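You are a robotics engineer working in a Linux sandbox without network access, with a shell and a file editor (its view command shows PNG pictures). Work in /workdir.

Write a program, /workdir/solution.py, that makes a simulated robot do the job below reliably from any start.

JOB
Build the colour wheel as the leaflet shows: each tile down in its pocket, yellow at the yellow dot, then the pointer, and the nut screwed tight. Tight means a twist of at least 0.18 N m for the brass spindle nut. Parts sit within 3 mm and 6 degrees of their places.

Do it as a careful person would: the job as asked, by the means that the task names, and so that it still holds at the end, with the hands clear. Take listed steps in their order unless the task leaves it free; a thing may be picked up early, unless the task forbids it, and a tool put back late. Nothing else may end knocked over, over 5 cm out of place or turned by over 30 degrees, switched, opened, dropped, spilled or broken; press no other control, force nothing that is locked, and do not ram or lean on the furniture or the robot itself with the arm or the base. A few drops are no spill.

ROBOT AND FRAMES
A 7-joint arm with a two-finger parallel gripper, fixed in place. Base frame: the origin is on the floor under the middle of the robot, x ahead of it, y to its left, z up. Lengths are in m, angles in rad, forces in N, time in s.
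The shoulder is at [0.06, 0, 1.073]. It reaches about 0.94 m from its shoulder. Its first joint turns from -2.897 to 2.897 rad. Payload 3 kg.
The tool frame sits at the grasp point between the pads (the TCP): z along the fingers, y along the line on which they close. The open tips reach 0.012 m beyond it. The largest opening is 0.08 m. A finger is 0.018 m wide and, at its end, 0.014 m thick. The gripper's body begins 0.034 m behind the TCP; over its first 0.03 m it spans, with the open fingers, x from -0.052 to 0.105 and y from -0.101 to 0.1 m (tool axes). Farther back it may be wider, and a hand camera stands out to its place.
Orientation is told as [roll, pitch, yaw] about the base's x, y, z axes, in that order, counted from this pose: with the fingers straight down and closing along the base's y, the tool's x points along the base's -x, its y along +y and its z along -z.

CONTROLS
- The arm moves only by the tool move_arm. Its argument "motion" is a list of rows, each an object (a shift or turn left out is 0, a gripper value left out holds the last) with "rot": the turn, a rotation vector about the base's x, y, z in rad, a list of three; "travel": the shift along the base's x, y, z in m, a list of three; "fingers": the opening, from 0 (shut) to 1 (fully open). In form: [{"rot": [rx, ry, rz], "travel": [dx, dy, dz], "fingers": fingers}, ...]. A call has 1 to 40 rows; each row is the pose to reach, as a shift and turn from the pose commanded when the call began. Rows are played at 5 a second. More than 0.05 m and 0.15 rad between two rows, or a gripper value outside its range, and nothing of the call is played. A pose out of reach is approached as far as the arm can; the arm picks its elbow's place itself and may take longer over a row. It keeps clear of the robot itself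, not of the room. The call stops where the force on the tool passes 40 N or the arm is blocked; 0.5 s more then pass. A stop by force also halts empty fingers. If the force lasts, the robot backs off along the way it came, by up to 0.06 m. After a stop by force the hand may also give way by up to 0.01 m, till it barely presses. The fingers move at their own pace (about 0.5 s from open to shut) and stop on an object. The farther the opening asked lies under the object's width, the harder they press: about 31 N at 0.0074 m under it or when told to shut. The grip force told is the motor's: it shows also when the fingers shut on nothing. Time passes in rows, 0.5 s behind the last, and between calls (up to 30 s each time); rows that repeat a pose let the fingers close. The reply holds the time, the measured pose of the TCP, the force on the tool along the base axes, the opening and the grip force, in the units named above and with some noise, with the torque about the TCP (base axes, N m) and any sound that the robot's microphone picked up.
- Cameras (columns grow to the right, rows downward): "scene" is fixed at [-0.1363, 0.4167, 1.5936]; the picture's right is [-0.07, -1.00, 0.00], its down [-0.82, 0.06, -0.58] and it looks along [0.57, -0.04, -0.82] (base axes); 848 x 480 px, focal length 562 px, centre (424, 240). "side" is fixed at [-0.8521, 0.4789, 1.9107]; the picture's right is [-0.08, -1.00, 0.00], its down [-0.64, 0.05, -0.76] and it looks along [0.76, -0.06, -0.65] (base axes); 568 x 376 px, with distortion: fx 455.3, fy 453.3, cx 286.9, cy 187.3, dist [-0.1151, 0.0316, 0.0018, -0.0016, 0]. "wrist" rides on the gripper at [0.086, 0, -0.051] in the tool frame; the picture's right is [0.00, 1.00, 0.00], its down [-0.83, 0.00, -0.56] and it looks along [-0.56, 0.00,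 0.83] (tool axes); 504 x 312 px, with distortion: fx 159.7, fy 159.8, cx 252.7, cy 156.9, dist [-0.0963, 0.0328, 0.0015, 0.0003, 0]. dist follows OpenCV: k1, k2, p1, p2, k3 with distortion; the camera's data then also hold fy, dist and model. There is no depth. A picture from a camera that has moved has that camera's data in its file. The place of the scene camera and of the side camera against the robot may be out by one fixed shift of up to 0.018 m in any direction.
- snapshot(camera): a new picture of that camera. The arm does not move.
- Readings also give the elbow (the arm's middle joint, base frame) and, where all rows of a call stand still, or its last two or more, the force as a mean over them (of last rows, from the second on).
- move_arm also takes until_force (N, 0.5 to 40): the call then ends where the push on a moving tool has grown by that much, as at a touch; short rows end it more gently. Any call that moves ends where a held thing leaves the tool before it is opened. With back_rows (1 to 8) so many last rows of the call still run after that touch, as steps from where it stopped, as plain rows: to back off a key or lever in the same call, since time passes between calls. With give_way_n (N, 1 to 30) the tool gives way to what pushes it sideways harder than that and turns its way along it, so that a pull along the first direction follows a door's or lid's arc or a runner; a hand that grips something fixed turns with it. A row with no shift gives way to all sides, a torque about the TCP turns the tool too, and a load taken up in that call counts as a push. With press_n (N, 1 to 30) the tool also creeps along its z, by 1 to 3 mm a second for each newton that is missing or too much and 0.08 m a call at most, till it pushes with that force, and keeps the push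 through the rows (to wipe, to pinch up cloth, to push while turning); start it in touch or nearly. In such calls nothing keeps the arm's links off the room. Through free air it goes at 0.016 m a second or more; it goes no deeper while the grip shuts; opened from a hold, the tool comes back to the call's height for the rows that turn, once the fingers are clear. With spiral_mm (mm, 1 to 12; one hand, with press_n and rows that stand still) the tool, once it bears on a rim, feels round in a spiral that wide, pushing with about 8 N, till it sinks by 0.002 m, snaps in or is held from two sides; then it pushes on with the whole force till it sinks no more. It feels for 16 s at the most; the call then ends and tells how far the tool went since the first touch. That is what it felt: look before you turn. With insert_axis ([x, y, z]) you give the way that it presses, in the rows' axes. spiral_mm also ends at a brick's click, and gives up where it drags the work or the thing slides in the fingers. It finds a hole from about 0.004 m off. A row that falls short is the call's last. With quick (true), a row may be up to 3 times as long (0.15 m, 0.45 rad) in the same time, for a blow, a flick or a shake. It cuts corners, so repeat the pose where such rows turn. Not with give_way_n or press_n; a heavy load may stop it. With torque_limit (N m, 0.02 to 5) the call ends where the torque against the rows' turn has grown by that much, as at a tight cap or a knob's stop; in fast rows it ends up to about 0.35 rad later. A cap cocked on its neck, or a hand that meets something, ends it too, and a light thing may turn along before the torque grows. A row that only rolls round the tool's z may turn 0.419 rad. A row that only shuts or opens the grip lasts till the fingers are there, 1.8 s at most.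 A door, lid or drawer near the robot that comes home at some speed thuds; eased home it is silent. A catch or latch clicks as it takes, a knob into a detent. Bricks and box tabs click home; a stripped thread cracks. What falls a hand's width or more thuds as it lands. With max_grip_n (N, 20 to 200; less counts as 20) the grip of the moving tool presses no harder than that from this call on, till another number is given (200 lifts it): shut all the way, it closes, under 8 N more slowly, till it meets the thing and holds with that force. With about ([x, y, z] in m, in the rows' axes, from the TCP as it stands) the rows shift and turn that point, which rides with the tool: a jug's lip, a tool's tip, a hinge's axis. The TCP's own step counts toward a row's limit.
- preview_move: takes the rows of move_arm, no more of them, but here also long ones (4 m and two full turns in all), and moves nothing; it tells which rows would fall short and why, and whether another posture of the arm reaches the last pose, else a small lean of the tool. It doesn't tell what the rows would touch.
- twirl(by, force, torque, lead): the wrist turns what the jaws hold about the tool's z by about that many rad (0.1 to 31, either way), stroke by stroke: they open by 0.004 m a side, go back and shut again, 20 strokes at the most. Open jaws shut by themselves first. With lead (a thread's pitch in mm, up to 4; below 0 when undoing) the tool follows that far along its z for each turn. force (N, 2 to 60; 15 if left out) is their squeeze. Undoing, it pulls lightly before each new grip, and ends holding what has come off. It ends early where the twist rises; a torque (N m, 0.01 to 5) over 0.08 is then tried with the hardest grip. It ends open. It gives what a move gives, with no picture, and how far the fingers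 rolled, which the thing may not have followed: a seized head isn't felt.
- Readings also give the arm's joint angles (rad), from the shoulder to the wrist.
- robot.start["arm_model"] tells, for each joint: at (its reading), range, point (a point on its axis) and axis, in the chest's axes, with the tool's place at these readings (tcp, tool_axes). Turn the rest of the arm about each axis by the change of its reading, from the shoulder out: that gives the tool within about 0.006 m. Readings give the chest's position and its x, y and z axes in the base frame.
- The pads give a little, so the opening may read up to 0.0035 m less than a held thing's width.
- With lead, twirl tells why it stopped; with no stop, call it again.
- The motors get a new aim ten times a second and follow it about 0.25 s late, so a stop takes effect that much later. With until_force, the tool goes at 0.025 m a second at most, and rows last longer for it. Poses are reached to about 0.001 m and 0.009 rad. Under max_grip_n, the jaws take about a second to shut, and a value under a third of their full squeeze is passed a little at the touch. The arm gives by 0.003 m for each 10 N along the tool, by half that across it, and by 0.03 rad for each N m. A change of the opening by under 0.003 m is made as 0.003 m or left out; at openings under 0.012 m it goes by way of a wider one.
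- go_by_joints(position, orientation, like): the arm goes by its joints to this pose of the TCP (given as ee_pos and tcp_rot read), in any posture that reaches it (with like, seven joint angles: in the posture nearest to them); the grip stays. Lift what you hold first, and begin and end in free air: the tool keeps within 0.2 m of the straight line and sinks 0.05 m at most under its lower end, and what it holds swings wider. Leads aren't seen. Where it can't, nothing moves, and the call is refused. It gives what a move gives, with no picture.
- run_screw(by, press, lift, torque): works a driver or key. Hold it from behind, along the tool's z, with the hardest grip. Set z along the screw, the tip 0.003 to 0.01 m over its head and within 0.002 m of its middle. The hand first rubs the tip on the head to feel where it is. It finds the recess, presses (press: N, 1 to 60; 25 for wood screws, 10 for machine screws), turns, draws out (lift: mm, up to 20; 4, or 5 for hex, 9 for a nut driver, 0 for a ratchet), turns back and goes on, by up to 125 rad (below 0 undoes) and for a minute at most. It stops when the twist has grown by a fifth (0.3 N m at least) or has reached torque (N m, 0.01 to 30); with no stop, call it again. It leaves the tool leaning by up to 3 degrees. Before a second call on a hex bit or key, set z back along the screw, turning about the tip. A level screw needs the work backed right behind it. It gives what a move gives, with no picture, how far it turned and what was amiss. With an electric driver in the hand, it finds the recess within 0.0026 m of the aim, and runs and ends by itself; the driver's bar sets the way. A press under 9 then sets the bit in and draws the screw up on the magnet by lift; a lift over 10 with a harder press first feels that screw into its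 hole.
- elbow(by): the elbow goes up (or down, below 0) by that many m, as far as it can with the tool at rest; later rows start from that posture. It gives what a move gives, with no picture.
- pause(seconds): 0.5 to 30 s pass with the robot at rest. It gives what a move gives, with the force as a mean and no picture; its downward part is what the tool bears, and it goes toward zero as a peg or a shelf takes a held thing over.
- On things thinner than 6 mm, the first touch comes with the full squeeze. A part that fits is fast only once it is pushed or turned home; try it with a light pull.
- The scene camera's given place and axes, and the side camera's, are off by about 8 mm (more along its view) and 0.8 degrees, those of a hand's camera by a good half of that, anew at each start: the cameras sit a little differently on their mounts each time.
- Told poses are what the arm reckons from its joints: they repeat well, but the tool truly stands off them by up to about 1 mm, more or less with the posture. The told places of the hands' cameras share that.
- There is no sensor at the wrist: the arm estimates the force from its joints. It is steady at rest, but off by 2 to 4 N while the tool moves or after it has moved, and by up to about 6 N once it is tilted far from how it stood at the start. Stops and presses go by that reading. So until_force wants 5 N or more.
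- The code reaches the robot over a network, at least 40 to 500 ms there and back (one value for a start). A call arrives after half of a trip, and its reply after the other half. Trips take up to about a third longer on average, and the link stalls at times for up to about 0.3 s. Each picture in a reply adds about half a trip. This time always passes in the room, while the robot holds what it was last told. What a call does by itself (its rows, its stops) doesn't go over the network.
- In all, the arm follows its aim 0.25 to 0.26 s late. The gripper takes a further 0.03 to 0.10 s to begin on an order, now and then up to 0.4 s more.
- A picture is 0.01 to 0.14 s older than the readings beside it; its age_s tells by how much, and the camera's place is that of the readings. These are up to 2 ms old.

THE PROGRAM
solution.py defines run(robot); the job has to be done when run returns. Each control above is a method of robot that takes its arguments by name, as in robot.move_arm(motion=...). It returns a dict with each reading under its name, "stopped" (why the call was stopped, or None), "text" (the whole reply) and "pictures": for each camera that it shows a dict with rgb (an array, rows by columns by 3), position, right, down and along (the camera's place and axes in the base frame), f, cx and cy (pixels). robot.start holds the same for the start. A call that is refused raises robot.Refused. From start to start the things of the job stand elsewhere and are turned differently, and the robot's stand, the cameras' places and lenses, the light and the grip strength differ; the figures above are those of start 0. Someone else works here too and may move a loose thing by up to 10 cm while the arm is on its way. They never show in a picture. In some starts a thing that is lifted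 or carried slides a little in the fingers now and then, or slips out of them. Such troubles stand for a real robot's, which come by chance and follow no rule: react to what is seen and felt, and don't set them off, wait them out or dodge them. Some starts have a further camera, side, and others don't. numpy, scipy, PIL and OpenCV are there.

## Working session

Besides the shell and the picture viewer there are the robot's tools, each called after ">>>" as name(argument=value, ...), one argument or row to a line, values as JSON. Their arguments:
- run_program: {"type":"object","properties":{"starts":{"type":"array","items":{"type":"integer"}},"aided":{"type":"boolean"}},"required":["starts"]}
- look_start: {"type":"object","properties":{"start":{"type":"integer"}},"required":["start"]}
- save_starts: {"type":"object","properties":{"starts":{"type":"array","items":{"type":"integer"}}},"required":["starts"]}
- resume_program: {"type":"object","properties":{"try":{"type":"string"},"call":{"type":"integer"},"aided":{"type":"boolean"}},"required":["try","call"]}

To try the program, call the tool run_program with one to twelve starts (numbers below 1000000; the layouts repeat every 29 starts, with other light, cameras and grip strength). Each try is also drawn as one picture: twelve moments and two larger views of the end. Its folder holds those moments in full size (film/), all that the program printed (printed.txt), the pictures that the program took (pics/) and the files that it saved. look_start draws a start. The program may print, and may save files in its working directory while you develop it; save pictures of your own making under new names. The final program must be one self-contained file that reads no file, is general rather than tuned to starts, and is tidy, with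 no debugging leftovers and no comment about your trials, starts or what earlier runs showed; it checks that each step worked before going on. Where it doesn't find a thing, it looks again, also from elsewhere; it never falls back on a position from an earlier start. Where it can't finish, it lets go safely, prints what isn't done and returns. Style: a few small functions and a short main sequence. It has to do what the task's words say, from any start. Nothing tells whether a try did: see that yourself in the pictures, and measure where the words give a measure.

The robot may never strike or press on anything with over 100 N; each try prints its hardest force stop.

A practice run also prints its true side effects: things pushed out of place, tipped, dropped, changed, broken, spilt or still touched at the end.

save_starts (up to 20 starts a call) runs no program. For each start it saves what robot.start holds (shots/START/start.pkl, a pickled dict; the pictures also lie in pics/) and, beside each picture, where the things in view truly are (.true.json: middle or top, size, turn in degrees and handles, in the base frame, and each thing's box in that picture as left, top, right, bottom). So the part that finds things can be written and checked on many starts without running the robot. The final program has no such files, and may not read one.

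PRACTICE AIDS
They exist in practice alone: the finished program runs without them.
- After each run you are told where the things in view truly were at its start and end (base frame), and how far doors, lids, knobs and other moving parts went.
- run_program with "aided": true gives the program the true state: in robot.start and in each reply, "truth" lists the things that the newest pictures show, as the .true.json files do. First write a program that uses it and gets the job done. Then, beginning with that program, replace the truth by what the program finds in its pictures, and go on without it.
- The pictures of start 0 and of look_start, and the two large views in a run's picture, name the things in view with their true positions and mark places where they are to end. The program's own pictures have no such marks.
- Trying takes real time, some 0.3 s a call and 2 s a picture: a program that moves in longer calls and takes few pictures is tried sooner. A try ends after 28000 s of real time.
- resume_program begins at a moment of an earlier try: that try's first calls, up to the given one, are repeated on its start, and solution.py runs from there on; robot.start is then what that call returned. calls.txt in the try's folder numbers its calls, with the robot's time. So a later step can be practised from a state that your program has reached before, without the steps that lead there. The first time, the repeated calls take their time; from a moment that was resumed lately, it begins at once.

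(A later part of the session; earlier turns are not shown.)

```bash
cd /workdir && cat src/c_*.py src/d_*.py
```

```text
# ---------------------------------------------------------------- the arm

SHOULDER = np.array([0.06, 0.0, 1.073])
UPPER_ARM, FOREARM, FOREARM_BEND, WRIST_OFFSET, TOOL_LENGTH = 0.3266, 0.3928, 12.1 * DEG, 0.088, 0.207
FINGERS_DOWN = np.diag([-1.0, 1.0, -1.0, 1.0])
MAX_OPENING = 0.08
WIND_RANGE = (-1.65, 3.3)  # the tool's yaw less the arm's bearing that the last joint allows
TOUCH = 8  # N

# Boxes round the robot, each as its lowest and highest corner in mm.
HAND_BOXES = [((-22, -102, -100), (22, 102, -34)), ((-32, -102, -100), (32, 102, -55)),
              ((-52, -15, -90), (0, 15, -50)), ((0, -15, -100), (105, 15, -45)), ((-45, -90, -160), (45, 45, -100))]
WRIST_BOXES = [((-48, -46, -52), (132, 46, 82))]
FOREARM_BOXES = [((-330, -56, -55), (0, 130, 55)), ((0, 0, -45), (50, 130, 45))]


def tool_pose(stance):
    return frame(*stance) @ FINGERS_DOWN


def bearing(point):
    return np.arctan2(point[1] - SHOULDER[1], point[0] - SHOULDER[0])


def radius(point):
    return np.linalg.norm(point[:2] - SHOULDER[:2])


def polar_stance(angle, distance_out, z, pitch, wind):
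    return np.r_[SHOULDER[:2] + distance_out * np.array([np.cos(angle), np.sin(angle)]), z, 0, pitch, angle + wind]


def stance_of(tool, near_yaw=None):
    """The stance of a tool pose, wound as near to the given yaw as can be, or else within the wrist's range."""
    stance = np.r_[tool[:3, 3], Rotation.from_matrix((tool @ FINGERS_DOWN)[:3, :3]).as_euler("xyz")]
    near_yaw = bearing(stance) + np.mean(WIND_RANGE) if near_yaw is None else near_yaw
    stance[5] = near_yaw + wrap(stance[5] - near_yaw)
    return stance


def raised(stance, by):
    return stance + by * np.eye(6)[2]


def between(start, goal, step):
    """Evenly spaced stances after the start, up to the goal."""
    count = int(max(np.linalg.norm(goal[:3] - start[:3]) / step, abs(goal[3:] - start[3:]).sum() / 0.14)) + 1
    return np.linspace(start, goal, count + 1)[1:]


def links(tool):
    """The frames of the wrist and the forearm with the elbow up, and the reach that is left."""
    along, flange = tool[:3, 2], tool[:3, 3] - TOOL_LENGTH * tool[:3, 2]
    left = unit(np.cross(UP, flange - SHOULDER))
    hinge = unit(left - along * (left @ along))
    for _ in range(3):
        centre = flange - WRIST_OFFSET * np.cross(along, hinge)
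        stretch = np.linalg.norm(centre - SHOULDER)
        dip = np.arccos(min(1, (stretch ** 2 + FOREARM ** 2 - UPPER_ARM ** 2) / (2 * stretch * FOREARM)))
        forearm = Rotation.from_rotvec(left * (dip + FOREARM_BEND)).apply((centre - SHOULDER) / stretch)
        across = np.cross(forearm, along)
        hinge = unit(np.copysign(1, across @ left) * across + 0.2 * (left - along * (left @ along)))
    frames = [np.r_[np.c_[x, hinge, np.cross(x, hinge), centre], [[0, 0, 0, 1]]]
              for x in (np.cross(along, hinge), unit(forearm - hinge * (forearm @ hinge)))]
    return *frames, UPPER_ARM + FOREARM - stretch


def finger_boxes(opening):
    inner = opening / 2 / MM
    for half, thickness, back, tip in ((9, 16, -8, 12), (11, 28, -34, -8)):
        yield (-half, inner, back), (half, inner + thickness, tip)
        yield (-half, -inner - thickness, back), (half, -inner, tip)


def robot_boxes(stance, opening=None):
    """The frames of the hand, the wrist and the forearm, each with its boxes. The fingers count if they have an opening."""
    tool = tool_pose(stance)
    fingers = [] if opening is None else list(finger_boxes(opening))
    return zip((tool, *links(tool)[:2]), (HAND_BOXES + fingers, WRIST_BOXES, FOREARM_BOXES))


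def box_corners(boxes):
    return np.array([corner for box in boxes for corner in itertools.product(*zip(*box))]) * MM


def gaps(stance, points, opening, load=None):
    """How far each point is from the robot and from its load, which is a shape and its pose in the tool frame."""
    nearest = np.full(len(points), np.inf)
    for pose, boxes in robot_boxes(stance, opening):
        local = pose[:3, :3].T @ (points[:, :3] - pose[:3, 3]).T / MM
        for low, high in np.array(boxes)[..., None]:
            nearest = np.minimum(nearest, ((local - np.clip(local, low, high)) ** 2).sum(0))
    nearest = np.sqrt(nearest) * MM
    for solid in load[0].solids if load else ():
        local = apply(inverse(tool_pose(stance) @ load[1]), points[:, :3])
        nearest = np.minimum(nearest, (local @ solid.normals.T - solid.offsets).max(1))
    return nearest


def lowest(stance):
    """The height of the robot's lowest corner, the fingers aside."""
    return min(apply(pose, box_corners(boxes))[:, 2].min() for pose, boxes in robot_boxes(stance))


def reachable(stance):
    wind = stance[5] - bearing(stance)
    margin = 0.8 * abs(np.sin(stance[4]) * np.sin(wind))  # a sideways lean turns the last joint too
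    return WIND_RANGE[0] + margin < wind < WIND_RANGE[1] - margin and links(tool_pose(stance))[2] > 4 * MM


class Arm:
    """Keeps the last reading and the last commanded stance."""

    def __init__(self, robot):
        self.robot, self.reading, self.mount = robot, robot.start, np.eye(4)
        self.aim = self.wound_stance()

    def wound_stance(self):
        """The measured stance, with the wrist's winding read from the last joint."""
        return stance_of(self.tool, bearing(self.reading["ee_pos"]) - self.reading["joint angles"][6])

    @property
    def tool(self):
        return tool_pose([*self.reading["ee_pos"], *self.reading["tcp_rot"]])

    @property
    def stance(self):
        return stance_of(self.tool, self.aim[5])

    @property
    def opening(self):
        return self.reading["width"]

    def call(self, control, **arguments):
        try:
            self.reading = getattr(self.robot, control)(**arguments)
        except self.robot.Refused as refusal:
            raise Trouble(f"{control} was refused ({refusal})") from refusal

    def play(self, stances, opening=None, **options):
        """Plays stances as the rows of one call. Returns why it was stopped, if it was."""
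        rows, start = [], frame(*self.aim)
        for stance in stances:
            turn = Rotation.from_matrix((frame(*stance) @ inverse(start))[:3, :3]).as_rotvec()
            rows.append({"travel": (stance[:3] - self.aim[:3]).tolist(), "rot": turn.tolist()})
            if opening is not None:
                rows[-1]["fingers"] = float(np.clip(opening / MAX_OPENING, 0, 1))
        self.call("move_arm", motion=rows, **options)
        self.aim = stances[-1].copy()
        stopped = self.reading["stopped"]
        if stopped and "row's line" in stopped:
            way = unit(self.aim[:3] - start[:3, 3])
            self.aim[:3] += way * (way @ (self.stance - self.aim)[:3])
        elif stopped or "press_n" in options:
            self.aim = self.stance
        return stopped

    def move(self, goal, opening=None, step=0.04, path=None, **options):
        """Goes to a stance, straight or by a path. Returns why it was stopped, if it was."""
        path = between(self.aim, goal, step) if path is None else path
        for leg in np.array_split(path, (len(path) + 19) // 20):
            if self.play(leg, opening, **options):
                return self.reading["stopped"]

    def go(self, goal, opening=None, step=0.04, path=None):
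        """Moves through free air and makes sure that the tool arrives."""
        stopped = self.move(goal, opening, step, path)
        is_free = not stopped and np.linalg.norm(self.reading["force"]) < TOUCH
        if is_free and (self.elbow_swing() > 0.08 or not self.arrived(goal)):
            self.call("elbow", by=0.1)
            self.aim = self.stance
            stopped = self.move(goal, opening, step)
        if stopped or not self.arrived(goal):
            self.aim = self.stance
            raise Trouble(f"the arm did not get there ({stopped or 'out of reach'})")

    def elbow_swing(self):
        """How far the elbow has strayed from the upright plane through the shoulder and the wrist."""
        return abs(unit(np.cross(UP, links(self.tool)[0][:3, 3] - SHOULDER)) @ (self.reading["elbow"] - SHOULDER))

    def arrived(self, goal):
        miss = abs(self.stance - goal)
        return miss[:3].max() < 4 * MM and miss[3:].max() < 0.04

    def grip(self, opening):
        self.play([self.aim], opening)

    def twirl(self, by, **options):
        """Turns the nut, clockwise above 0. Returns why it was stopped, if it was."""
        self.call("twirl", by=by, lead=float(np.copysign(THREAD_PITCH_MM, by)), **options)
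        self.aim = self.wound_stance()
        return self.reading["stopped"]

    def look(self):
        return View(self.robot.snapshot(camera="wrist")["pictures"]["wrist"], self.mount, self.tool, self.opening)


# ---------------------------------------------------------------- the bench, and finding things on it

SURVEY_HEIGHT = 0.34
PIN_HEIGHT = 0.1
BERTH = 6 * MM  # the room that the hand leaves to things that are not of the kit
LYING = [3 * MM, 3 * MM, 0, 0, 0, 0.1]  # the slack of a thing that lies flat at a known height
TRAY_SLACK, MOUNT_SLACK = [0.01, 0.01, 0.01, 0, 0, 0.05], [5 * MM] * 3 + [0.01] * 3
ANYHOW = [4 * MM, 4 * MM, 6 * MM, 0.12, 0.12, 0.12]
SPINDLE = np.array([[x, y, z] for x, y in polygon(4 * MM, 8) for z in np.linspace(SPINDLE_SHOULDER, SPINDLE_TOP, 4)])
TRAY_BODY = Shape("tray", [Prism(polygon(TRAY_RADIUS), 0, TRAY_TOP - 1 * MM), *tray_shape([]).solids], None, None)


class Bench:
    """What is known of the bench: the tray, the parts, and whatever else stands there."""

    def __init__(self):
        self.parts, self.tray, self.height = parts_list(), None, BENCH_HEIGHT
        self.others = np.zeros((0, 3))  # points on things that are not of the kit
        self.pins = np.zeros((0, 3))  # where low things could carry pins that are too thin to be seen
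        self.area = np.zeros((0, 2))  # places that are known to be on the bench
        self.held = self.grip = None  # the part in the hand, and its pose in the tool frame
        self.grip_is_sure = False
        self.jaws_middle = 0.0  # where the hand camera sees it, along the tool's y

    def under(self, pose):
        return frame(*pose[:2, 3], self.height)

    def lies_flat(self, part):
        return abs(part.pose[2, 3] - self.height) < 0.1 * MM and tilt(part.pose) < 0.1 * DEG

    def is_stray(self, part):
        return part.lost or not self.lies_flat(part)

    def open_pockets(self):
        covered = [p for p in self.lying() if distance(p.pose, self.tray @ p.seat) < 10 * MM]
        return [(p.shape.kind, heading(p.seat)) for p in self.parts if p.shape.kind in POCKETS and p not in covered]

    def tray_model(self):
        return tray_shape(self.open_pockets())

    def seat(self, part):
        part.pose, part.lost, part.seated = self.tray @ part.seat, False, True

    def move_tray(self, pose):
        self.tray = pose
        for part in self.parts:
            if part.seated:
                part.pose = pose @ part.seat

    def loose(self):
        return [p for p in self.parts if not p.seated and p is not self.held]

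    def lying(self, but=None):
        return [p for p in self.parts if p.pose is not None and p not in (but, self.held)]

    def blockers(self, near, but=None):
        """The shapes and poses of the parts that may hide things near a pose."""
        return [(p.shape, p.pose) for p in self.lying(but) if distance(p.pose, near) < 0.15]

    def obstacles(self, but=None, berth=BERTH):
        """Points to keep clear of, with the berth that each needs as a fourth column."""
        groups = [(self.others[self.others[:, 2] > self.height + LOW_THING], berth)]
        groups += [(apply(p.pose, p.shape.corners()), 1.5 * MM) for p in self.lying(but)]
        if but is not None and not self.lies_flat(but):  # the fingers may have to go down between other things
            near = self.blockers(but.pose, but) + [(self.tray_model(), self.tray)]
            edges = np.vstack([apply(pose, shape.edges[:, :3]) for shape, pose in near])
            groups += [(edges[np.linalg.norm(edges - but.pose[:3, 3], axis=1) < 75 * MM], 0.5 * MM)]
        if self.tray is not None:
            top = rim(polygon(TRAY_RADIUS, 60), TRAY_TOP, spacing=1)[:, :3]
            groups += [(apply(self.tray, top), 1.5 * MM), (apply(self.tray, SPINDLE), 4 * MM)]
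        return np.vstack([np.c_[points, np.full(len(points), room)] for points, room in groups])


def survey(arm, bench, centre):
    """Takes two rows of pictures from high above the kit: one on the near side, one on the far side."""
    angle, out, z = bearing(centre), radius(centre), bench.height + SURVEY_HEIGHT
    sweep, rows = np.linspace(0.39, -0.39, 7) / out, []
    for stances in ([polar_stance(angle + a, out - 0.09, z, 0.5, 0) for a in sweep],
                    [polar_stance(angle - 0.85 * a, out + 0.06, z, 0.75, np.pi) for a in sweep]):
        rows.append([])
        for stance in stances:
            travel(arm, bench, stance, 0)
            rows[-1].append(arm.look())
    return rows


def look_around(arm, bench, spot):
    """Pictures of a spot from three sides, from as near as the hand can safely get."""
    obstacles, angle, views = bench.obstacles(), bearing(spot), []
    for wind in sorted((-1.2, 0.9, 3.0), key=lambda w: abs(angle + w - arm.aim[5])):
        for back, height in itertools.product(np.arange(0.01, 0.2, 0.02), (0.14, 0.17, 0.2)):
            stance = polar_stance(angle, radius(spot) - back, bench.height + height, 0, wind)
            if reachable(stance) and leeway(stance, obstacles, MAX_OPENING).min() > 12 * MM:
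                travel(arm, bench, stance, MAX_OPENING)
                views.append(arm.look())
                break
    if not views:
        raise Trouble("the hand camera cannot be brought to look there")
    return views


def sight_tray(robot, bench, attempt):
    """Roughly where the tray is, as a fixed camera sees it."""
    cameras = [name for name in ("scene", "side") if name in robot.start["pictures"]]
    camera = cameras[attempt % len(cameras)]
    view = View(robot.snapshot(camera=camera)["pictures"][camera])
    pose, score = match(bench.tray_model(), [view], frame(0.3, 0, bench.height), 0.7, 3 * MM, step=10 * DEG)[0]
    if score < 0.3 or not 0.3 < radius(pose[:, 3]) < 0.8:
        raise Trouble(f"the {camera} camera does not show the tray")
    return pose


def calibrate(shape, pose, near_views, high_views):
    """Fits the tray and the hand camera's mount together, and corrects the views. Returns the pose and the mount."""
    views, best = near_views + high_views, (0, None, None)
    for guess in sorted(itertools.product(np.arange(-2, 3) * 7 * MM, repeat=3), key=np.linalg.norm):
        for view in near_views:
            view.remount(frame(*guess))
        fitted, agreement = fit(shape, pose, near_views, TRAY_SLACK, (8, 6, 4, 3, 2), mount_slack=MOUNT_SLACK)
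        best = max(best, (agreement, fitted, views[0].mount), key=lambda trial: trial[0])
        if agreement > 0.93:
            break
    if best[0] < 0.75:
        raise Trouble("the tray could not be measured")
    for view in views:
        view.remount(best[2])
    return fit(shape, best[1], views, TRAY_SLACK, mount_slack=MOUNT_SLACK)[0], views[0].mount


def measure_tray(arm, bench, rough, high_views):
    """Measures the tray from four sides, and turns its x axis to the yellow dot. Returns the new pictures."""
    shape = bench.tray_model()
    pose = match(shape, high_views, bench.under(rough), 0.1, step=3 * DEG)[0][0]
    angle, out, views = bearing(pose[:, 3]), radius(pose[:, 3]), []
    arm.go(polar_stance(angle, out - 0.05, arm.aim[2], 0.45, np.pi))
    for short, height, pitch, wind in ((0.05, 0.19, 0.45, np.pi), (0.03, 0.16, 0, 1.5),
                                       (0.02, 0.16, 0.4, 0), (0.03, 0.16, 0, -1.5)):
        arm.go(polar_stance(angle, out - short, bench.height + height, pitch, wind))
        views.append(arm.look())
    pose, arm.mount = calibrate(shape, pose, views, high_views)
    dot = rim(polygon(6 * MM, 12), POCKET_FLOOR)[:, :3] + [33 * MM, 0, 0]
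    hues = np.array([colour_at(views, shape, pose @ frame(yaw=k * 120 * DEG), dot)[0] for k in range(3)])
    wanted = [COLOURS[colour][0] for colour in ("yellow", "blue", "red")]
    errors = [abs(wrap(np.roll(hues, -k) - wanted, 360)).max() for k in range(3)]
    if min(errors) > 35:
        raise Trouble("the tray's dots could not be read")
    bench.tray, bench.height = pose @ frame(yaw=np.argmin(errors) * 120 * DEG), pose[2, 3]
    return views


def track_tray(bench, views, in_hand=()):
    """Measures the loose tray again. The views are made to agree on it, as their errors differ with the posture."""
    shape, start, slack = bench.tray_model(), bench.tray, [2 * MM, 2 * MM, 1 * MM, 0, 0, 0.02]
    blockers = [(s, pose) for s, pose in [*bench.blockers(start), *in_hand] if s.kind != "ring" or bench.open_pockets()]
    for _ in range(2):
        fits = [fit(shape, start @ frame(yaw=yaw * DEG), views, slack, blockers=blockers) for yaw in range(-12, 13, 3)]
        pose = max(fits, key=lambda fitted: fitted[1] - 0.4 * abs(wrap(heading(fitted[0]) - heading(start))))[0]
        singles = [fit(shape, pose, [view], slack, (2, 1.5, 1.2), blockers) for view in views]
        if np.median([agreement for _, agreement in singles]) > 0.55:
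            for view, (single, _) in zip(views, singles):
                view.remount(inverse(view.told) @ pose @ inverse(single) @ view.pose)
            return bench.move_tray(pose)
        found = match(shape, views, bench.under(bench.tray), 0.12, step=3 * DEG)[0][0]
        turn = wrap(heading(found) - heading(start), 120 * DEG) if bench.open_pockets() else 0
        start = bench.under(found) @ frame(yaw=heading(start) + turn)
    raise Trouble("the tray is not to be seen where it was")


def hue_spread(part):
    """By how many degrees a part's hue may vary. The warm colours lie closer together than the others."""
    return 14 if abs(wrap(part.hue - WOOD_HUE, 360)) < 55 else 20


def colour_error(part, colour):
    """How far a colour is from a part's; over 1 it is not that part's."""
    hue, saturation, value = colour
    if part.hue is None:
        return (saturation * value / 0.25) ** 2
    return (0.7 * wrap(hue - part.hue, 360) / hue_spread(part)) ** 2 + (saturation < 0.15)


@dataclass
class Sighting:
    kind: str
    pose: np.ndarray
    quality: float
    colour: np.ndarray


def sightings(bench, shape, views, near, half, count):
    """The likely places of a shape that lies flat on the bench."""
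    found = []
    for pose, score in match(shape, views, bench.under(near), half, count=count):
        if score > 0.25 and distance(pose, bench.tray) > TRAY_RADIUS:
            pose, agreement = fit(shape, pose, views, LYING, blockers=[(TRAY_BODY, bench.tray)])
            if agreement > 0.62:
                found.append(Sighting(shape.kind, pose, score * agreement, body_colour(views, shape, pose)))
    return found


def mismatch(part, seen):
    """How badly a sighting suits a part; at 1 it is not that part."""
    return min(1, 0.6 * colour_error(part, seen.colour) + 1.15 * (1 - seen.quality) + (seen.kind != part.shape.kind))


def identify(bench, sets_of_views, near, half, least_quality=0.25):
    """Looks for the lost parts on a square of the bench, and notes where they lie."""
    lost, known, found = [p for p in bench.loose() if p.lost], [p for p in bench.loose() if not p.lost], []
    for _, (first, *rest) in itertools.groupby(bench.loose(), lambda p: p.shape.kind):
        for views in sets_of_views:
            found += sightings(bench, first.shape, views, near, half, len(rest) + 7)
    found = [s for s in found if s.quality > least_quality and all(distance(s.pose, p.pose) > 15 * MM for p in known)
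             and all(s.quality >= other.quality or distance(s.pose, other.pose) > 25 * MM for other in found)]
    costs = np.array([[mismatch(part, seen) for seen in found] for part in lost]).reshape(len(lost), len(found))
    for i, j in zip(*linear_sum_assignment(costs)):
        if costs[i, j] < 1:
            if lost[i].pose is None and found[j].kind in POCKETS:
                lost[i].hue = found[j].colour[0]
            lost[i].pose, lost[i].lost = found[j].pose, False


def is_sunk(bench, shape, pose):
    """Whether a thing at this pose would reach into the bench or the tray's bottom."""
    corners = apply(pose, shape.corners())
    over_tray = np.linalg.norm(corners[:, :2] - bench.tray[:2, 3], axis=1) < TRAY_RADIUS - 4 * MM
    return (corners[:, 2] < bench.height + over_tray * POCKET_FLOOR - 3 * MM).any()


def can_rest(bench, part, pose):
    """Whether a part at this pose would neither be sunk in other things nor hang in the air."""
    things = np.vstack([bench.pins, *(apply(other.pose, other.shape.corners()) for other in bench.lying(part))])
    tops = things[np.linalg.norm(things[:, :2] - pose[:2, 3], axis=1) < 70 * MM, 2]
    ground = bench.height + TRAY_TOP * (distance(pose, bench.tray) < TRAY_RADIUS)
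    return (apply(pose, part.shape.corners())[:, 2].min() < np.r_[tops, ground].max() + 5 * MM
            and not is_sunk(bench, part.shape, pose)
            and all(np.linalg.norm(other.pose[:3, 3] - pose[:3, 3]) > 8 * MM for other in bench.lying(part)))


def likeness(bench, part, view):
    """How much each pixel looks like a part, from 0 to 1. Known parts of a like colour count as undecided."""
    hue, saturation, _ = cv2.split(cv2.cvtColor(view.rgb.astype(np.float32) / 255, cv2.COLOR_RGB2HSV))
    palest, spread = 0.35 if abs(part.hue - WOOD_HUE) < 20 else 0.15, hue_spread(part)
    alike = np.exp(-(wrap(hue - part.hue, 360) / spread) ** 2) * np.clip((saturation - palest) / 0.2, 0, 1)
    for other in bench.lying(part):
        if other.hue is not None and abs(wrap(other.hue - part.hue, 360)) < 1.8 * spread:
            alike[cv2.dilate(silhouette(view, other.shape, other.pose), None) > 0] *= 0.45
    return np.where(view.shows(np.dstack(np.indices(alike.shape)[::-1])), alike, 0.4)


def colour_spots(views, images, centre, count=3):
    """The places near a pose at which the views agree best on the likeness in their images."""
    grid = np.array([square_grid(centre, 0.18, 4 * MM, z) for z in np.arange(12, 70, 6) * MM])
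    score = np.mean([[sample(image, view.project(level)) for level in grid] for view, image in zip(views, images)], 0)
    score = gaussian_filter(score ** 3, (0.5, 2.5, 2.5), mode="nearest")
    for _ in range(count):
        spot = grid.reshape(-1, 3)[score.argmax()]
        score[np.linalg.norm(grid[..., :2] - spot[:2], axis=-1) < 35 * MM] = 0
        yield spot


def guesses_by_colour(bench, part, views):
    """Lists of poses, turned any way, at which a part's silhouettes cover its colour and little else."""
    images, random = [likeness(bench, part, view) for view in views], np.random.default_rng(part.attempts)
    gains, body = [np.float32(image - 0.4) for image in images], part.shape.solids[0]
    from_middle = frame(z=-(body.low + body.high) / 2)

    def cover(middle):
        masks = [silhouette(view, part.shape, middle @ from_middle) for view in views]
        return sum(cv2.mean(gain, mask)[0] * cv2.countNonZero(mask) for gain, mask in zip(gains, masks))

    def climb(middle, spreads):
        best = cover(middle), middle
        for spread in spreads:
            trial = best[1] @ frame(*random.normal(0, spread, 6) * [3 * MM, 3 * MM, 3 * MM, 0.15, 0.15, 0.15])
            best = max(best, (cover(trial), trial), key=lambda scored: scored[0])
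        return best

    for spot in colour_spots(views, images, bench.under(part.pose)):
        middles = [frame(*spot, *turn) for turn in Rotation.random(600, random).as_euler("xyz")]
        for spreads, kept in (((), 60), ([1] * 25, 20), (np.linspace(0.8, 0.15, 90), 16)):
            ranked = sorted((climb(middle @ frame(roll=flip), spreads) for middle in middles for flip in (0, np.pi)),
                            key=lambda scored: -scored[0])[:kept]
            middles = [middle for _, middle in ranked]
        yield [middle @ from_middle for score, middle in ranked if score > 0.88 * ranked[0][0]]


def guesses_by_edges(bench, part, views):
    """Lists of leaning poses near its last one at which a part's outline matches a picture."""
    leans = [(0, 0)] + [(lean * DEG, k * 2 * np.pi / count) for lean, count in ((13, 6), (26, 12)) for k in range(count)]
    planes = [bench.under(part.pose) @ frame(z=z, pitch=lean, yaw=way)
              for z in np.arange(-12, 90, 20) * MM for lean, way in leans]
    for view in views:
        found = [(score, pose) for plane in planes for pose, score in match(part.shape, [view], plane, 0.12, count=3)
                 if not is_sunk(bench, part.shape, frame(z=15 * MM) @ pose)
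                 and colour_error(part, body_colour([view], part.shape, pose)) < 0.5]
        best = sorted(found, key=lambda scored: -scored[0])[:20]
        yield [fit(part.shape, pose, [view], ANYHOW, (4, 3, 2))[0] for _, pose in best]


def find_askew(bench, part, views):
    """Looks near its last place for a part that leans, is overturned or lies on other things. Returns its pose or None."""
    shape, blockers, best = part.shape, bench.blockers(part.pose, part) + [(TRAY_BODY, bench.tray)], (0.62, None)
    method, reach = (guesses_by_edges, 8) if part.hue is None else (guesses_by_colour, 4)
    for guesses in method(bench, part, views):
        for guess in guesses:
            pose, agreement = fit(shape, guess, views, ANYHOW, (reach, 4, 3, 2, 1.5, 1.2), blockers)
            agreement += 0.03 * pose[2, 2]  # upside down, it has fewer edges that could disagree
            if colour_error(part, body_colour(views, shape, pose)) > 0.5:
                agreement -= 0.15 if shape.kind == "nut" else 1  # brass mirrors the colours round it
            if agreement > best[0] and can_rest(bench, part, pose):
                best = agreement, pose
        if best[0] > 0.7:
            break
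    return best[1]


def possible_pins(bench, cell=6 * MM):
    """Points high over the broad, low things that are not of the kit."""
    tall = bench.others[bench.others[:, 2] > bench.height + LOW_THING, :2]
    places = np.unique((bench.others[:, :2] / cell).round(), axis=0) * cell
    places = places[cKDTree(tall).query(places)[0] > 40 * MM]
    places = places[cKDTree(places).query_ball_point(places, 20 * MM, return_length=True) > 17]
    return np.c_[places, np.full(len(places), bench.height + PIN_HEIGHT)]


def take_stock(bench, rows, more_views=()):
    """Notes from a survey where the loose parts lie and what else stands in the arm's way."""
    identify(bench, [[*rows[0], *rows[1], *more_views]], bench.tray, 0.6)
    if any(part.lost for part in bench.loose()):  # it may be hidden from most sides
        identify(bench, [pair for row in rows for pair in zip(row, row[1:])], bench.tray, 0.6, least_quality=0.6)
    places = np.array([p.pose[:2, 3] for p in bench.lying()] + list(bench.tray[:2, 3] + polygon(TRAY_RADIUS - 20 * MM, 36)))
    bench.area = np.r_[bench.area, places]
    points = standing_things(rows, bench.height)
    of_the_kit = (cKDTree(places).query(points[:, :2])[0] < 45 * MM) & (points[:, 2] < bench.height + LOW_THING)
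    of_the_kit |= np.linalg.norm(points[:, :2] - bench.tray[:2, 3], axis=1) < TRAY_RADIUS
    bench.others = np.unique(np.r_[bench.others, shell(points[~of_the_kit], bench.height)].round(6), axis=0)
    bench.pins = possible_pins(bench)


def explore(arm, bench):
    """Finds the tray, the parts, and what else stands on the bench."""
    for attempt in range(4):
        try:
            rough = sight_tray(arm.robot, bench, attempt)
            rows = survey(arm, bench, rough[:, 3])
            return take_stock(bench, rows, measure_tray(arm, bench, rough, rows[0] + rows[1]))
        except Trouble as trouble:
            print(f"{trouble}; looking again")
    raise Trouble("the tray was not found")
```

```bash
cd /workdir && cat src/e_*.py
```

```text
# ---------------------------------------------------------------- planning

PICK_HOVER, PLACE_HOVER = 60 * MM, 40 * MM
CARRY_HEIGHT = 40 * MM  # a part that slips out this low over the bench hardly ever tumbles
SHIFTS, PITCHES, MOST_LEAN = (0, -28 * MM, 28 * MM), np.arange(-35, 51, 5) * DEG, 60 * DEG
PLAY, RELEASE_GAP = 24 * MM, 10 * MM  # by how much the fingers open to take hold, and to let go
EMPTY = 7 * MM  # fingers that shut further than this hold nothing


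@dataclass
class Grasp:
    """How a part is taken by its knob, or what serves as one."""
    shape: Shape
    yaw: float  # of the tool against the part
    pitch: float  # the tool's lean about the closing line
    shift: float  # along that line
    play: float
    rise: float  # by how much the fingers hold higher than usual

    def widths(self):
        """The least and the most to which the fingers should shut."""
        return self.shape.grip_width - 2 * MM, self.shape.grip_width + 6 * MM

    def opening(self):
        return min(MAX_OPENING, self.shape.grip_width + self.play + 1.6 * abs(self.shift))

    def tool(self, shut=False):
        """The tool in the part's frame. A leaning tool holds with the corners of its tips."""
        lean = np.sin(self.pitch)
        offset = frame(min(10 * MM * lean, 7.5 * MM), 0 if shut else self.shift,
                       self.shape.grip_height + self.rise + 3 * MM * abs(lean))
        return frame(yaw=self.yaw) @ offset @ frame(pitch=self.pitch) @ FINGERS_DOWN


@dataclass
class Pinch(Grasp):
    """How a part is taken across its whole body, however it lies. Its yaw and pitch count from the base frame."""
    pose: np.ndarray

    def sides(self):
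        across = apply(frame(yaw=-self.yaw) @ self.pose, self.shape.corners())[:, 1]
        return across.min(), across.max()

    def widths(self):
        return EMPTY, np.ptp(self.sides()) + 3 * MM

    def opening(self):
        return np.ptp(self.sides()) + self.play

    def tool(self, shut=False):
        lying = frame(yaw=-self.yaw) @ self.pose
        x, _, z = apply(lying, self.shape.solids[0].corners.mean(0))
        return inverse(lying) @ frame(x, np.mean(self.sides()), z, 0, self.pitch) @ FINGERS_DOWN @ frame(z=-self.rise)


def lean_and_skew(grip):
    """How far a part's axis is turned about the closing line, and how much it points along that line."""
    return wrap(np.arctan2(grip[0, 2], -grip[2, 2]) - np.pi / 2) + np.pi / 2, abs(grip[1, 2])


def can_be_righted(grip):
    """Whether leaning the hand would stand a part up far enough to fall upright."""
    lean, skew = lean_and_skew(grip)
    return lean < MOST_LEAN + 75 * DEG and skew < 0.5


def leeway(stance, obstacles, opening, load=None):
    """By how much the robot clears the berth of each obstacle point near it."""
    near = obstacles[np.linalg.norm(obstacles[:, :2] - stance[:2], axis=1) < 0.4]
    return np.r_[gaps(stance, near, opening, load) - near[:, 3], 1]


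def hazard(bench, obstacles, stance, opening):
    """How cramped it is to come down to a stance; infinite where it cannot be done."""
    if not reachable(stance) or lowest(stance) < bench.height + 4 * MM:
        return np.inf
    room = np.min([leeway(raised(stance, by), obstacles, opening) for by in (0, PICK_HOVER / 2, PICK_HOVER)], 0)
    if room.min() <= 0:
        return np.inf
    pins = bench.pins[np.linalg.norm(bench.pins[:, :2] - stance[:2], axis=1) < 0.25]
    others = bench.others[np.linalg.norm(bench.others[:, :2] - stance[:2], axis=1) < 0.25]
    return (0.1 * np.exp(-gaps(stance, pins, opening) / (4 * MM)).sum()
            + 0.5 * np.log1p(np.exp(-gaps(stance, others, opening) / (12 * MM)).sum())
            + 1.5 * np.log1p(np.exp(-room / (5 * MM)).sum()))


def shuts_freely(bench, obstacles, stance, grasp):
    """Whether the fingers stay over the bench and meet nothing else as they shut on a part."""
    fingers = apply(tool_pose(stance), box_corners(finger_boxes(grasp.opening())))
    sweep = np.arange(np.mean(grasp.widths()), grasp.opening(), 24 * MM)
    return fingers[:, 2].min() > bench.height + 1 * MM and all(leeway(stance, obstacles, w).min() > 0 for w in sweep)


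def grasps(shape, pitches=(0,), shifts=SHIFTS, play=PLAY, rises=(0,)):
    yaws = np.linspace(0, 2 * np.pi, 48 if any(pitches) else shape.flats or 36, endpoint=False)
    return [Grasp(shape, *choice) for choice in itertools.product(yaws, pitches, shifts, [play], rises)]


def pinches(shape, pose, play=16 * MM, most_skew=0.2):
    choices = itertools.product(np.arange(48) * 7.5 * DEG, np.arange(-50, 31, 10) * DEG, [0], [play], (0, 5 * MM))
    every = (Pinch(shape, *choice, pose) for choice in choices)
    return [pinch for pinch in every if lean_and_skew(inverse(pinch.tool()))[1] <= most_skew]


def pick_options(bench, part, pose, candidates, berth=BERTH):
    """The grasps by which a part at this pose can be picked up, each with its cost, the best first."""
    obstacles, options = bench.obstacles(part, berth), []
    for grasp in candidates:
        stance = stance_of(pose @ grasp.tool())
        cost = hazard(bench, obstacles, stance, grasp.opening()) if grasp.opening() <= MAX_OPENING else np.inf
        if np.isfinite(cost) and shuts_freely(bench, obstacles, stance, grasp):
            lean, skew = lean_and_skew(grip := inverse(grasp.tool()))
            cost += 3 * np.exp(-links(tool_pose(stance))[2] / (10 * MM))
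            cost += max(2 * lean, -5 * lean, 8 * (lean - 1)) if can_be_righted(grip) else 20 + 5 * abs(grasp.pitch)
            cost += 100 * abs(grasp.shift) + 400 * abs(grasp.rise) + 5 * abs(stance[3]) + 8 * skew
            cost += 4 if isinstance(grasp, Pinch) else 4 * np.sin(part.shape.flats * grasp.yaw / 2) ** 2
            cost += sum(1.5 * np.exp(-(wrap(grasp.yaw - yaw) / 0.4) ** 2) for yaw in part.tried)
            options.append((cost, grasp))
    return sorted(options, key=lambda option: option[0])


def direct_grasp(bench, part, pose):
    """The best upright grasp that takes a part from this pose to its seat, or None."""
    obstacles, best = bench.obstacles(part), (np.inf, None)
    for cost, grasp in pick_options(bench, part, pose, grasps(part.shape)):
        if cost < best[0]:
            start, end = (stance_of(p @ grasp.tool(shut=True)) for p in (pose, bench.tray @ part.seat))
            cost += hazard(bench, obstacles, end, part.shape.grip_width + RELEASE_GAP) + 0.3 * abs(end[5] - start[5])
            cost += 0.3 * abs(end[5] - bearing(end) - np.mean(WIND_RANGE))
            best = min(best, (cost, grasp), key=lambda option: option[0])
    return best[1]


def any_grasp(bench, part):
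    """The best grasp that only has to fetch a part from where it lies, or None."""
    shape = part.shape
    if bench.lies_flat(part):
        tiers = [grasps(shape), grasps(shape, PITCHES)]
    else:
        pitches = tilt(part.pose) + np.arange(-50, 31, 10) * DEG
        pitches = pitches[(pitches > -35 * DEG) & (pitches < (90 if shape.kind in POCKETS else 50) * DEG)]
        pitches = np.r_[pitches, -pitches[pitches > 0].clip(0, 35 * DEG)]
        tiers = [grasps(shape, pitches, [0], play, rises) + pinches(shape, part.pose, play, skew)
                 for play, rises, skew in ((16 * MM, [0], 0.2), (8 * MM, [0, 5 * MM], 1))]
    for candidates, berth in [*((tier, BERTH) for tier in tiers), (tiers[-1], -4 * MM)]:
        if options := pick_options(bench, part, part.pose, candidates, berth):
            return options[0][1]


def lying_over(bench, part):
    """The parts that would be in the way if this one were lifted."""
    local = inverse(part.pose)
    below = apply(local, part.pose[:3, 3] - 10 * UP)
    return [other for other in bench.lying(part) if distance(other.pose, part.pose) < 0.1 and any(
        solid.hides(apply(local @ other.pose @ frame(z=-6 * MM), other.shape.edges[:, :3]), below, -2 * MM).any()
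        for solid in part.shape.solids)]


def fits_to_seat(bench):
    """Whether the held part can be seated as it is held."""
    part = bench.held
    stance = stance_of(bench.tray @ part.seat @ inverse(bench.grip))
    return (bench.grip_is_sure and abs(stance[3:5]).max() < 5 * DEG and reachable(stance)
            and leeway(stance, bench.obstacles(), part.shape.grip_width + RELEASE_GAP).min() > -1.5 * MM)


def release_grip(shape, grip):
    """The grip as if the part lay flat where it is let go. An overturned one is stood up as far as the hand can lean."""
    lean, skew = lean_and_skew(grip)
    if lean < MOST_LEAN and skew < 0.05:
        return grip
    flat = inverse(frame(pitch=min(lean, MOST_LEAN) * can_be_righted(grip)) @ FINGERS_DOWN)
    hand = apply(inverse(flat), box_corners(HAND_BOXES)) - 10 * MM * UP
    fingers = apply(inverse(flat), box_corners(finger_boxes(0))) - 1 * MM * UP
    return flat @ frame(z=np.r_[apply(inverse(flat) @ grip, shape.corners()), hand, fingers][:, 2].min())


def bench_spots(bench, spacing):
    """A grid of places on the bench, among the parts."""
    grid = square_grid(bench.under(bench.tray), 0.6, spacing).reshape(-1, 3)
    return grid[Delaunay(bench.area).find_simplex(grid[:, :2]) >= 0]


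def free_spot(bench, grip, tool, opening):
    """A pose on the bench where the held part can be let go in this grip, and from which it can be taken further."""
    part, lying = bench.held, inverse(grip) @ bench.grip
    obstacles, size = bench.obstacles(part), np.hypot(*part.shape.corners()[:, :2].T).max()
    spots = bench_spots(bench, 20 * MM)
    spots = spots[cKDTree(np.r_[obstacles[:, :2], bench.others[:, :2]]).query(spots[:, :2])[0] > size + 12 * MM]
    spots = [s for s in spots if np.linalg.norm(s - bench.tray[:3, 3]) > TRAY_RADIUS and radius(s) < 0.77]
    righting = [] if can_be_righted(bench.grip) else [
        pinch for pinch in pinches(part.shape, lying) if can_be_righted(inverse(pinch.tool()))]
    for turn in (0, 0.4, -0.4, 0.8, -0.8, 1.6, -1.6, 2.4, -2.4, 3.1):
        for spot in sorted(spots, key=lambda s: np.linalg.norm(s - tool[:3, 3]))[:40]:
            pose = frame(*spot, yaw=heading(tool @ grip) + bearing(spot) - bearing(tool[:, 3]) + turn)
            if hazard(bench, obstacles, stance_of(pose @ inverse(grip)), opening + RELEASE_GAP) < 4 and (
                    len(pick_options(bench, part, pose @ lying, righting)) > 6 if righting
                    else direct_grasp(bench, part, pose)):
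                return pose
    raise Trouble(f"there is no free spot for the {part.name}")


def routes(bench, start, goal):
    """Ways between two stances, the low and short ones first. Those with a stop turn the hand there."""
    stops = [] if bench.tray is None else sorted(
        bench_spots(bench, 50 * MM)[:, :2], key=lambda s: np.linalg.norm(s - start[:2]) + np.linalg.norm(s - goal[:2]))
    for z in sorted({max(start[2], goal[2], bench.height + h) for h in (0.088, 0.13, 0.2, SURVEY_HEIGHT)}):
        up, over = raised(start, z - start[2]), raised(goal, z - goal[2])
        yield [start, up, over, goal]
        for stop in stops:
            yield [start, up, np.r_[stop, up[2:]], np.r_[stop, over[2:]], over, goal]


def sagging(bench, start, goal, obstacles, opening):
    """The path between two stances, lowered where there is room so that the held part would not fall far."""
    obstacles = np.r_[obstacles, np.c_[bench.others, np.full(len(bench.others), BERTH)]]
    path, load = between(start, goal, 24 * MM), (bench.held.shape, bench.grip)

    def room(stance):
        height = apply(tool_pose(stance) @ bench.grip, bench.held.shape.corners())[:, 2].min() - bench.height
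        sags = np.linspace(0, max(0, height - CARRY_HEIGHT), 1 + int(height / (12 * MM)))
        clear = itertools.takewhile(lambda s: leeway(raised(stance, -s), obstacles, opening, load).min() > 7 * MM, sags)
        return max(clear, default=0)

    halves = [room(stance) for stance in np.linspace(start, goal, 2 * len(path) + 1)[1:]]
    sags = np.array([0, *(min(halves[2 * i:2 * i + 3]) for i in range(len(path) - 1)), 0])
    ramps = 25 * MM * abs(np.subtract.outer(np.arange(len(sags)), np.arange(len(sags))))
    return path - np.outer((sags + ramps).min(1)[1:], np.eye(6)[2])


def travel(arm, bench, goal, opening=None):
    """Brings the tool to a stance by a way that is clear. Only near its ends may the way be cramped."""
    pins = [np.c_[bench.pins - drop * UP, np.full(len(bench.pins), 1 * MM)] for drop in (0, 15 * MM, 30 * MM)]
    obstacles, width = np.vstack([bench.obstacles(), *pins]), max(arm.opening, opening or 0)
    load = bench.held and (bench.held.shape, bench.grip)
    ends = [(s[:2], leeway(s, obstacles, width, load).min() - 1 * MM) for s in (arm.aim, goal)]

    def is_clear(stance, widening):
        needed = min(7 * MM, *(room + widening * np.linalg.norm(stance[:2] - end) for end, room in ends))
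        return links(tool_pose(stance))[2] > 0 and leeway(stance, obstacles, width, load).min() > needed

    for widening, route in itertools.product((0.2, 0.02), routes(bench, arm.aim, goal)):
        stops = [s for s, later in zip(route[1:], route[2:])
                 if min(abs(s - later).max(), abs(s - arm.aim).max()) > 4 * MM] + [goal]
        stances = np.vstack([between(a, b, 12 * MM) for a, b in zip([arm.aim] + stops, stops)])
        if all(is_clear(stance, widening) for stance in [*stances[::5], *stances]):
            for stance in stops:
                is_carry = load and np.linalg.norm(stance[:2] - arm.aim[:2]) > 60 * MM
                arm.go(stance, opening, path=sagging(bench, arm.aim, stance, obstacles, width) if is_carry else None)
            return
    raise Trouble("there is no clear way for the arm")
```

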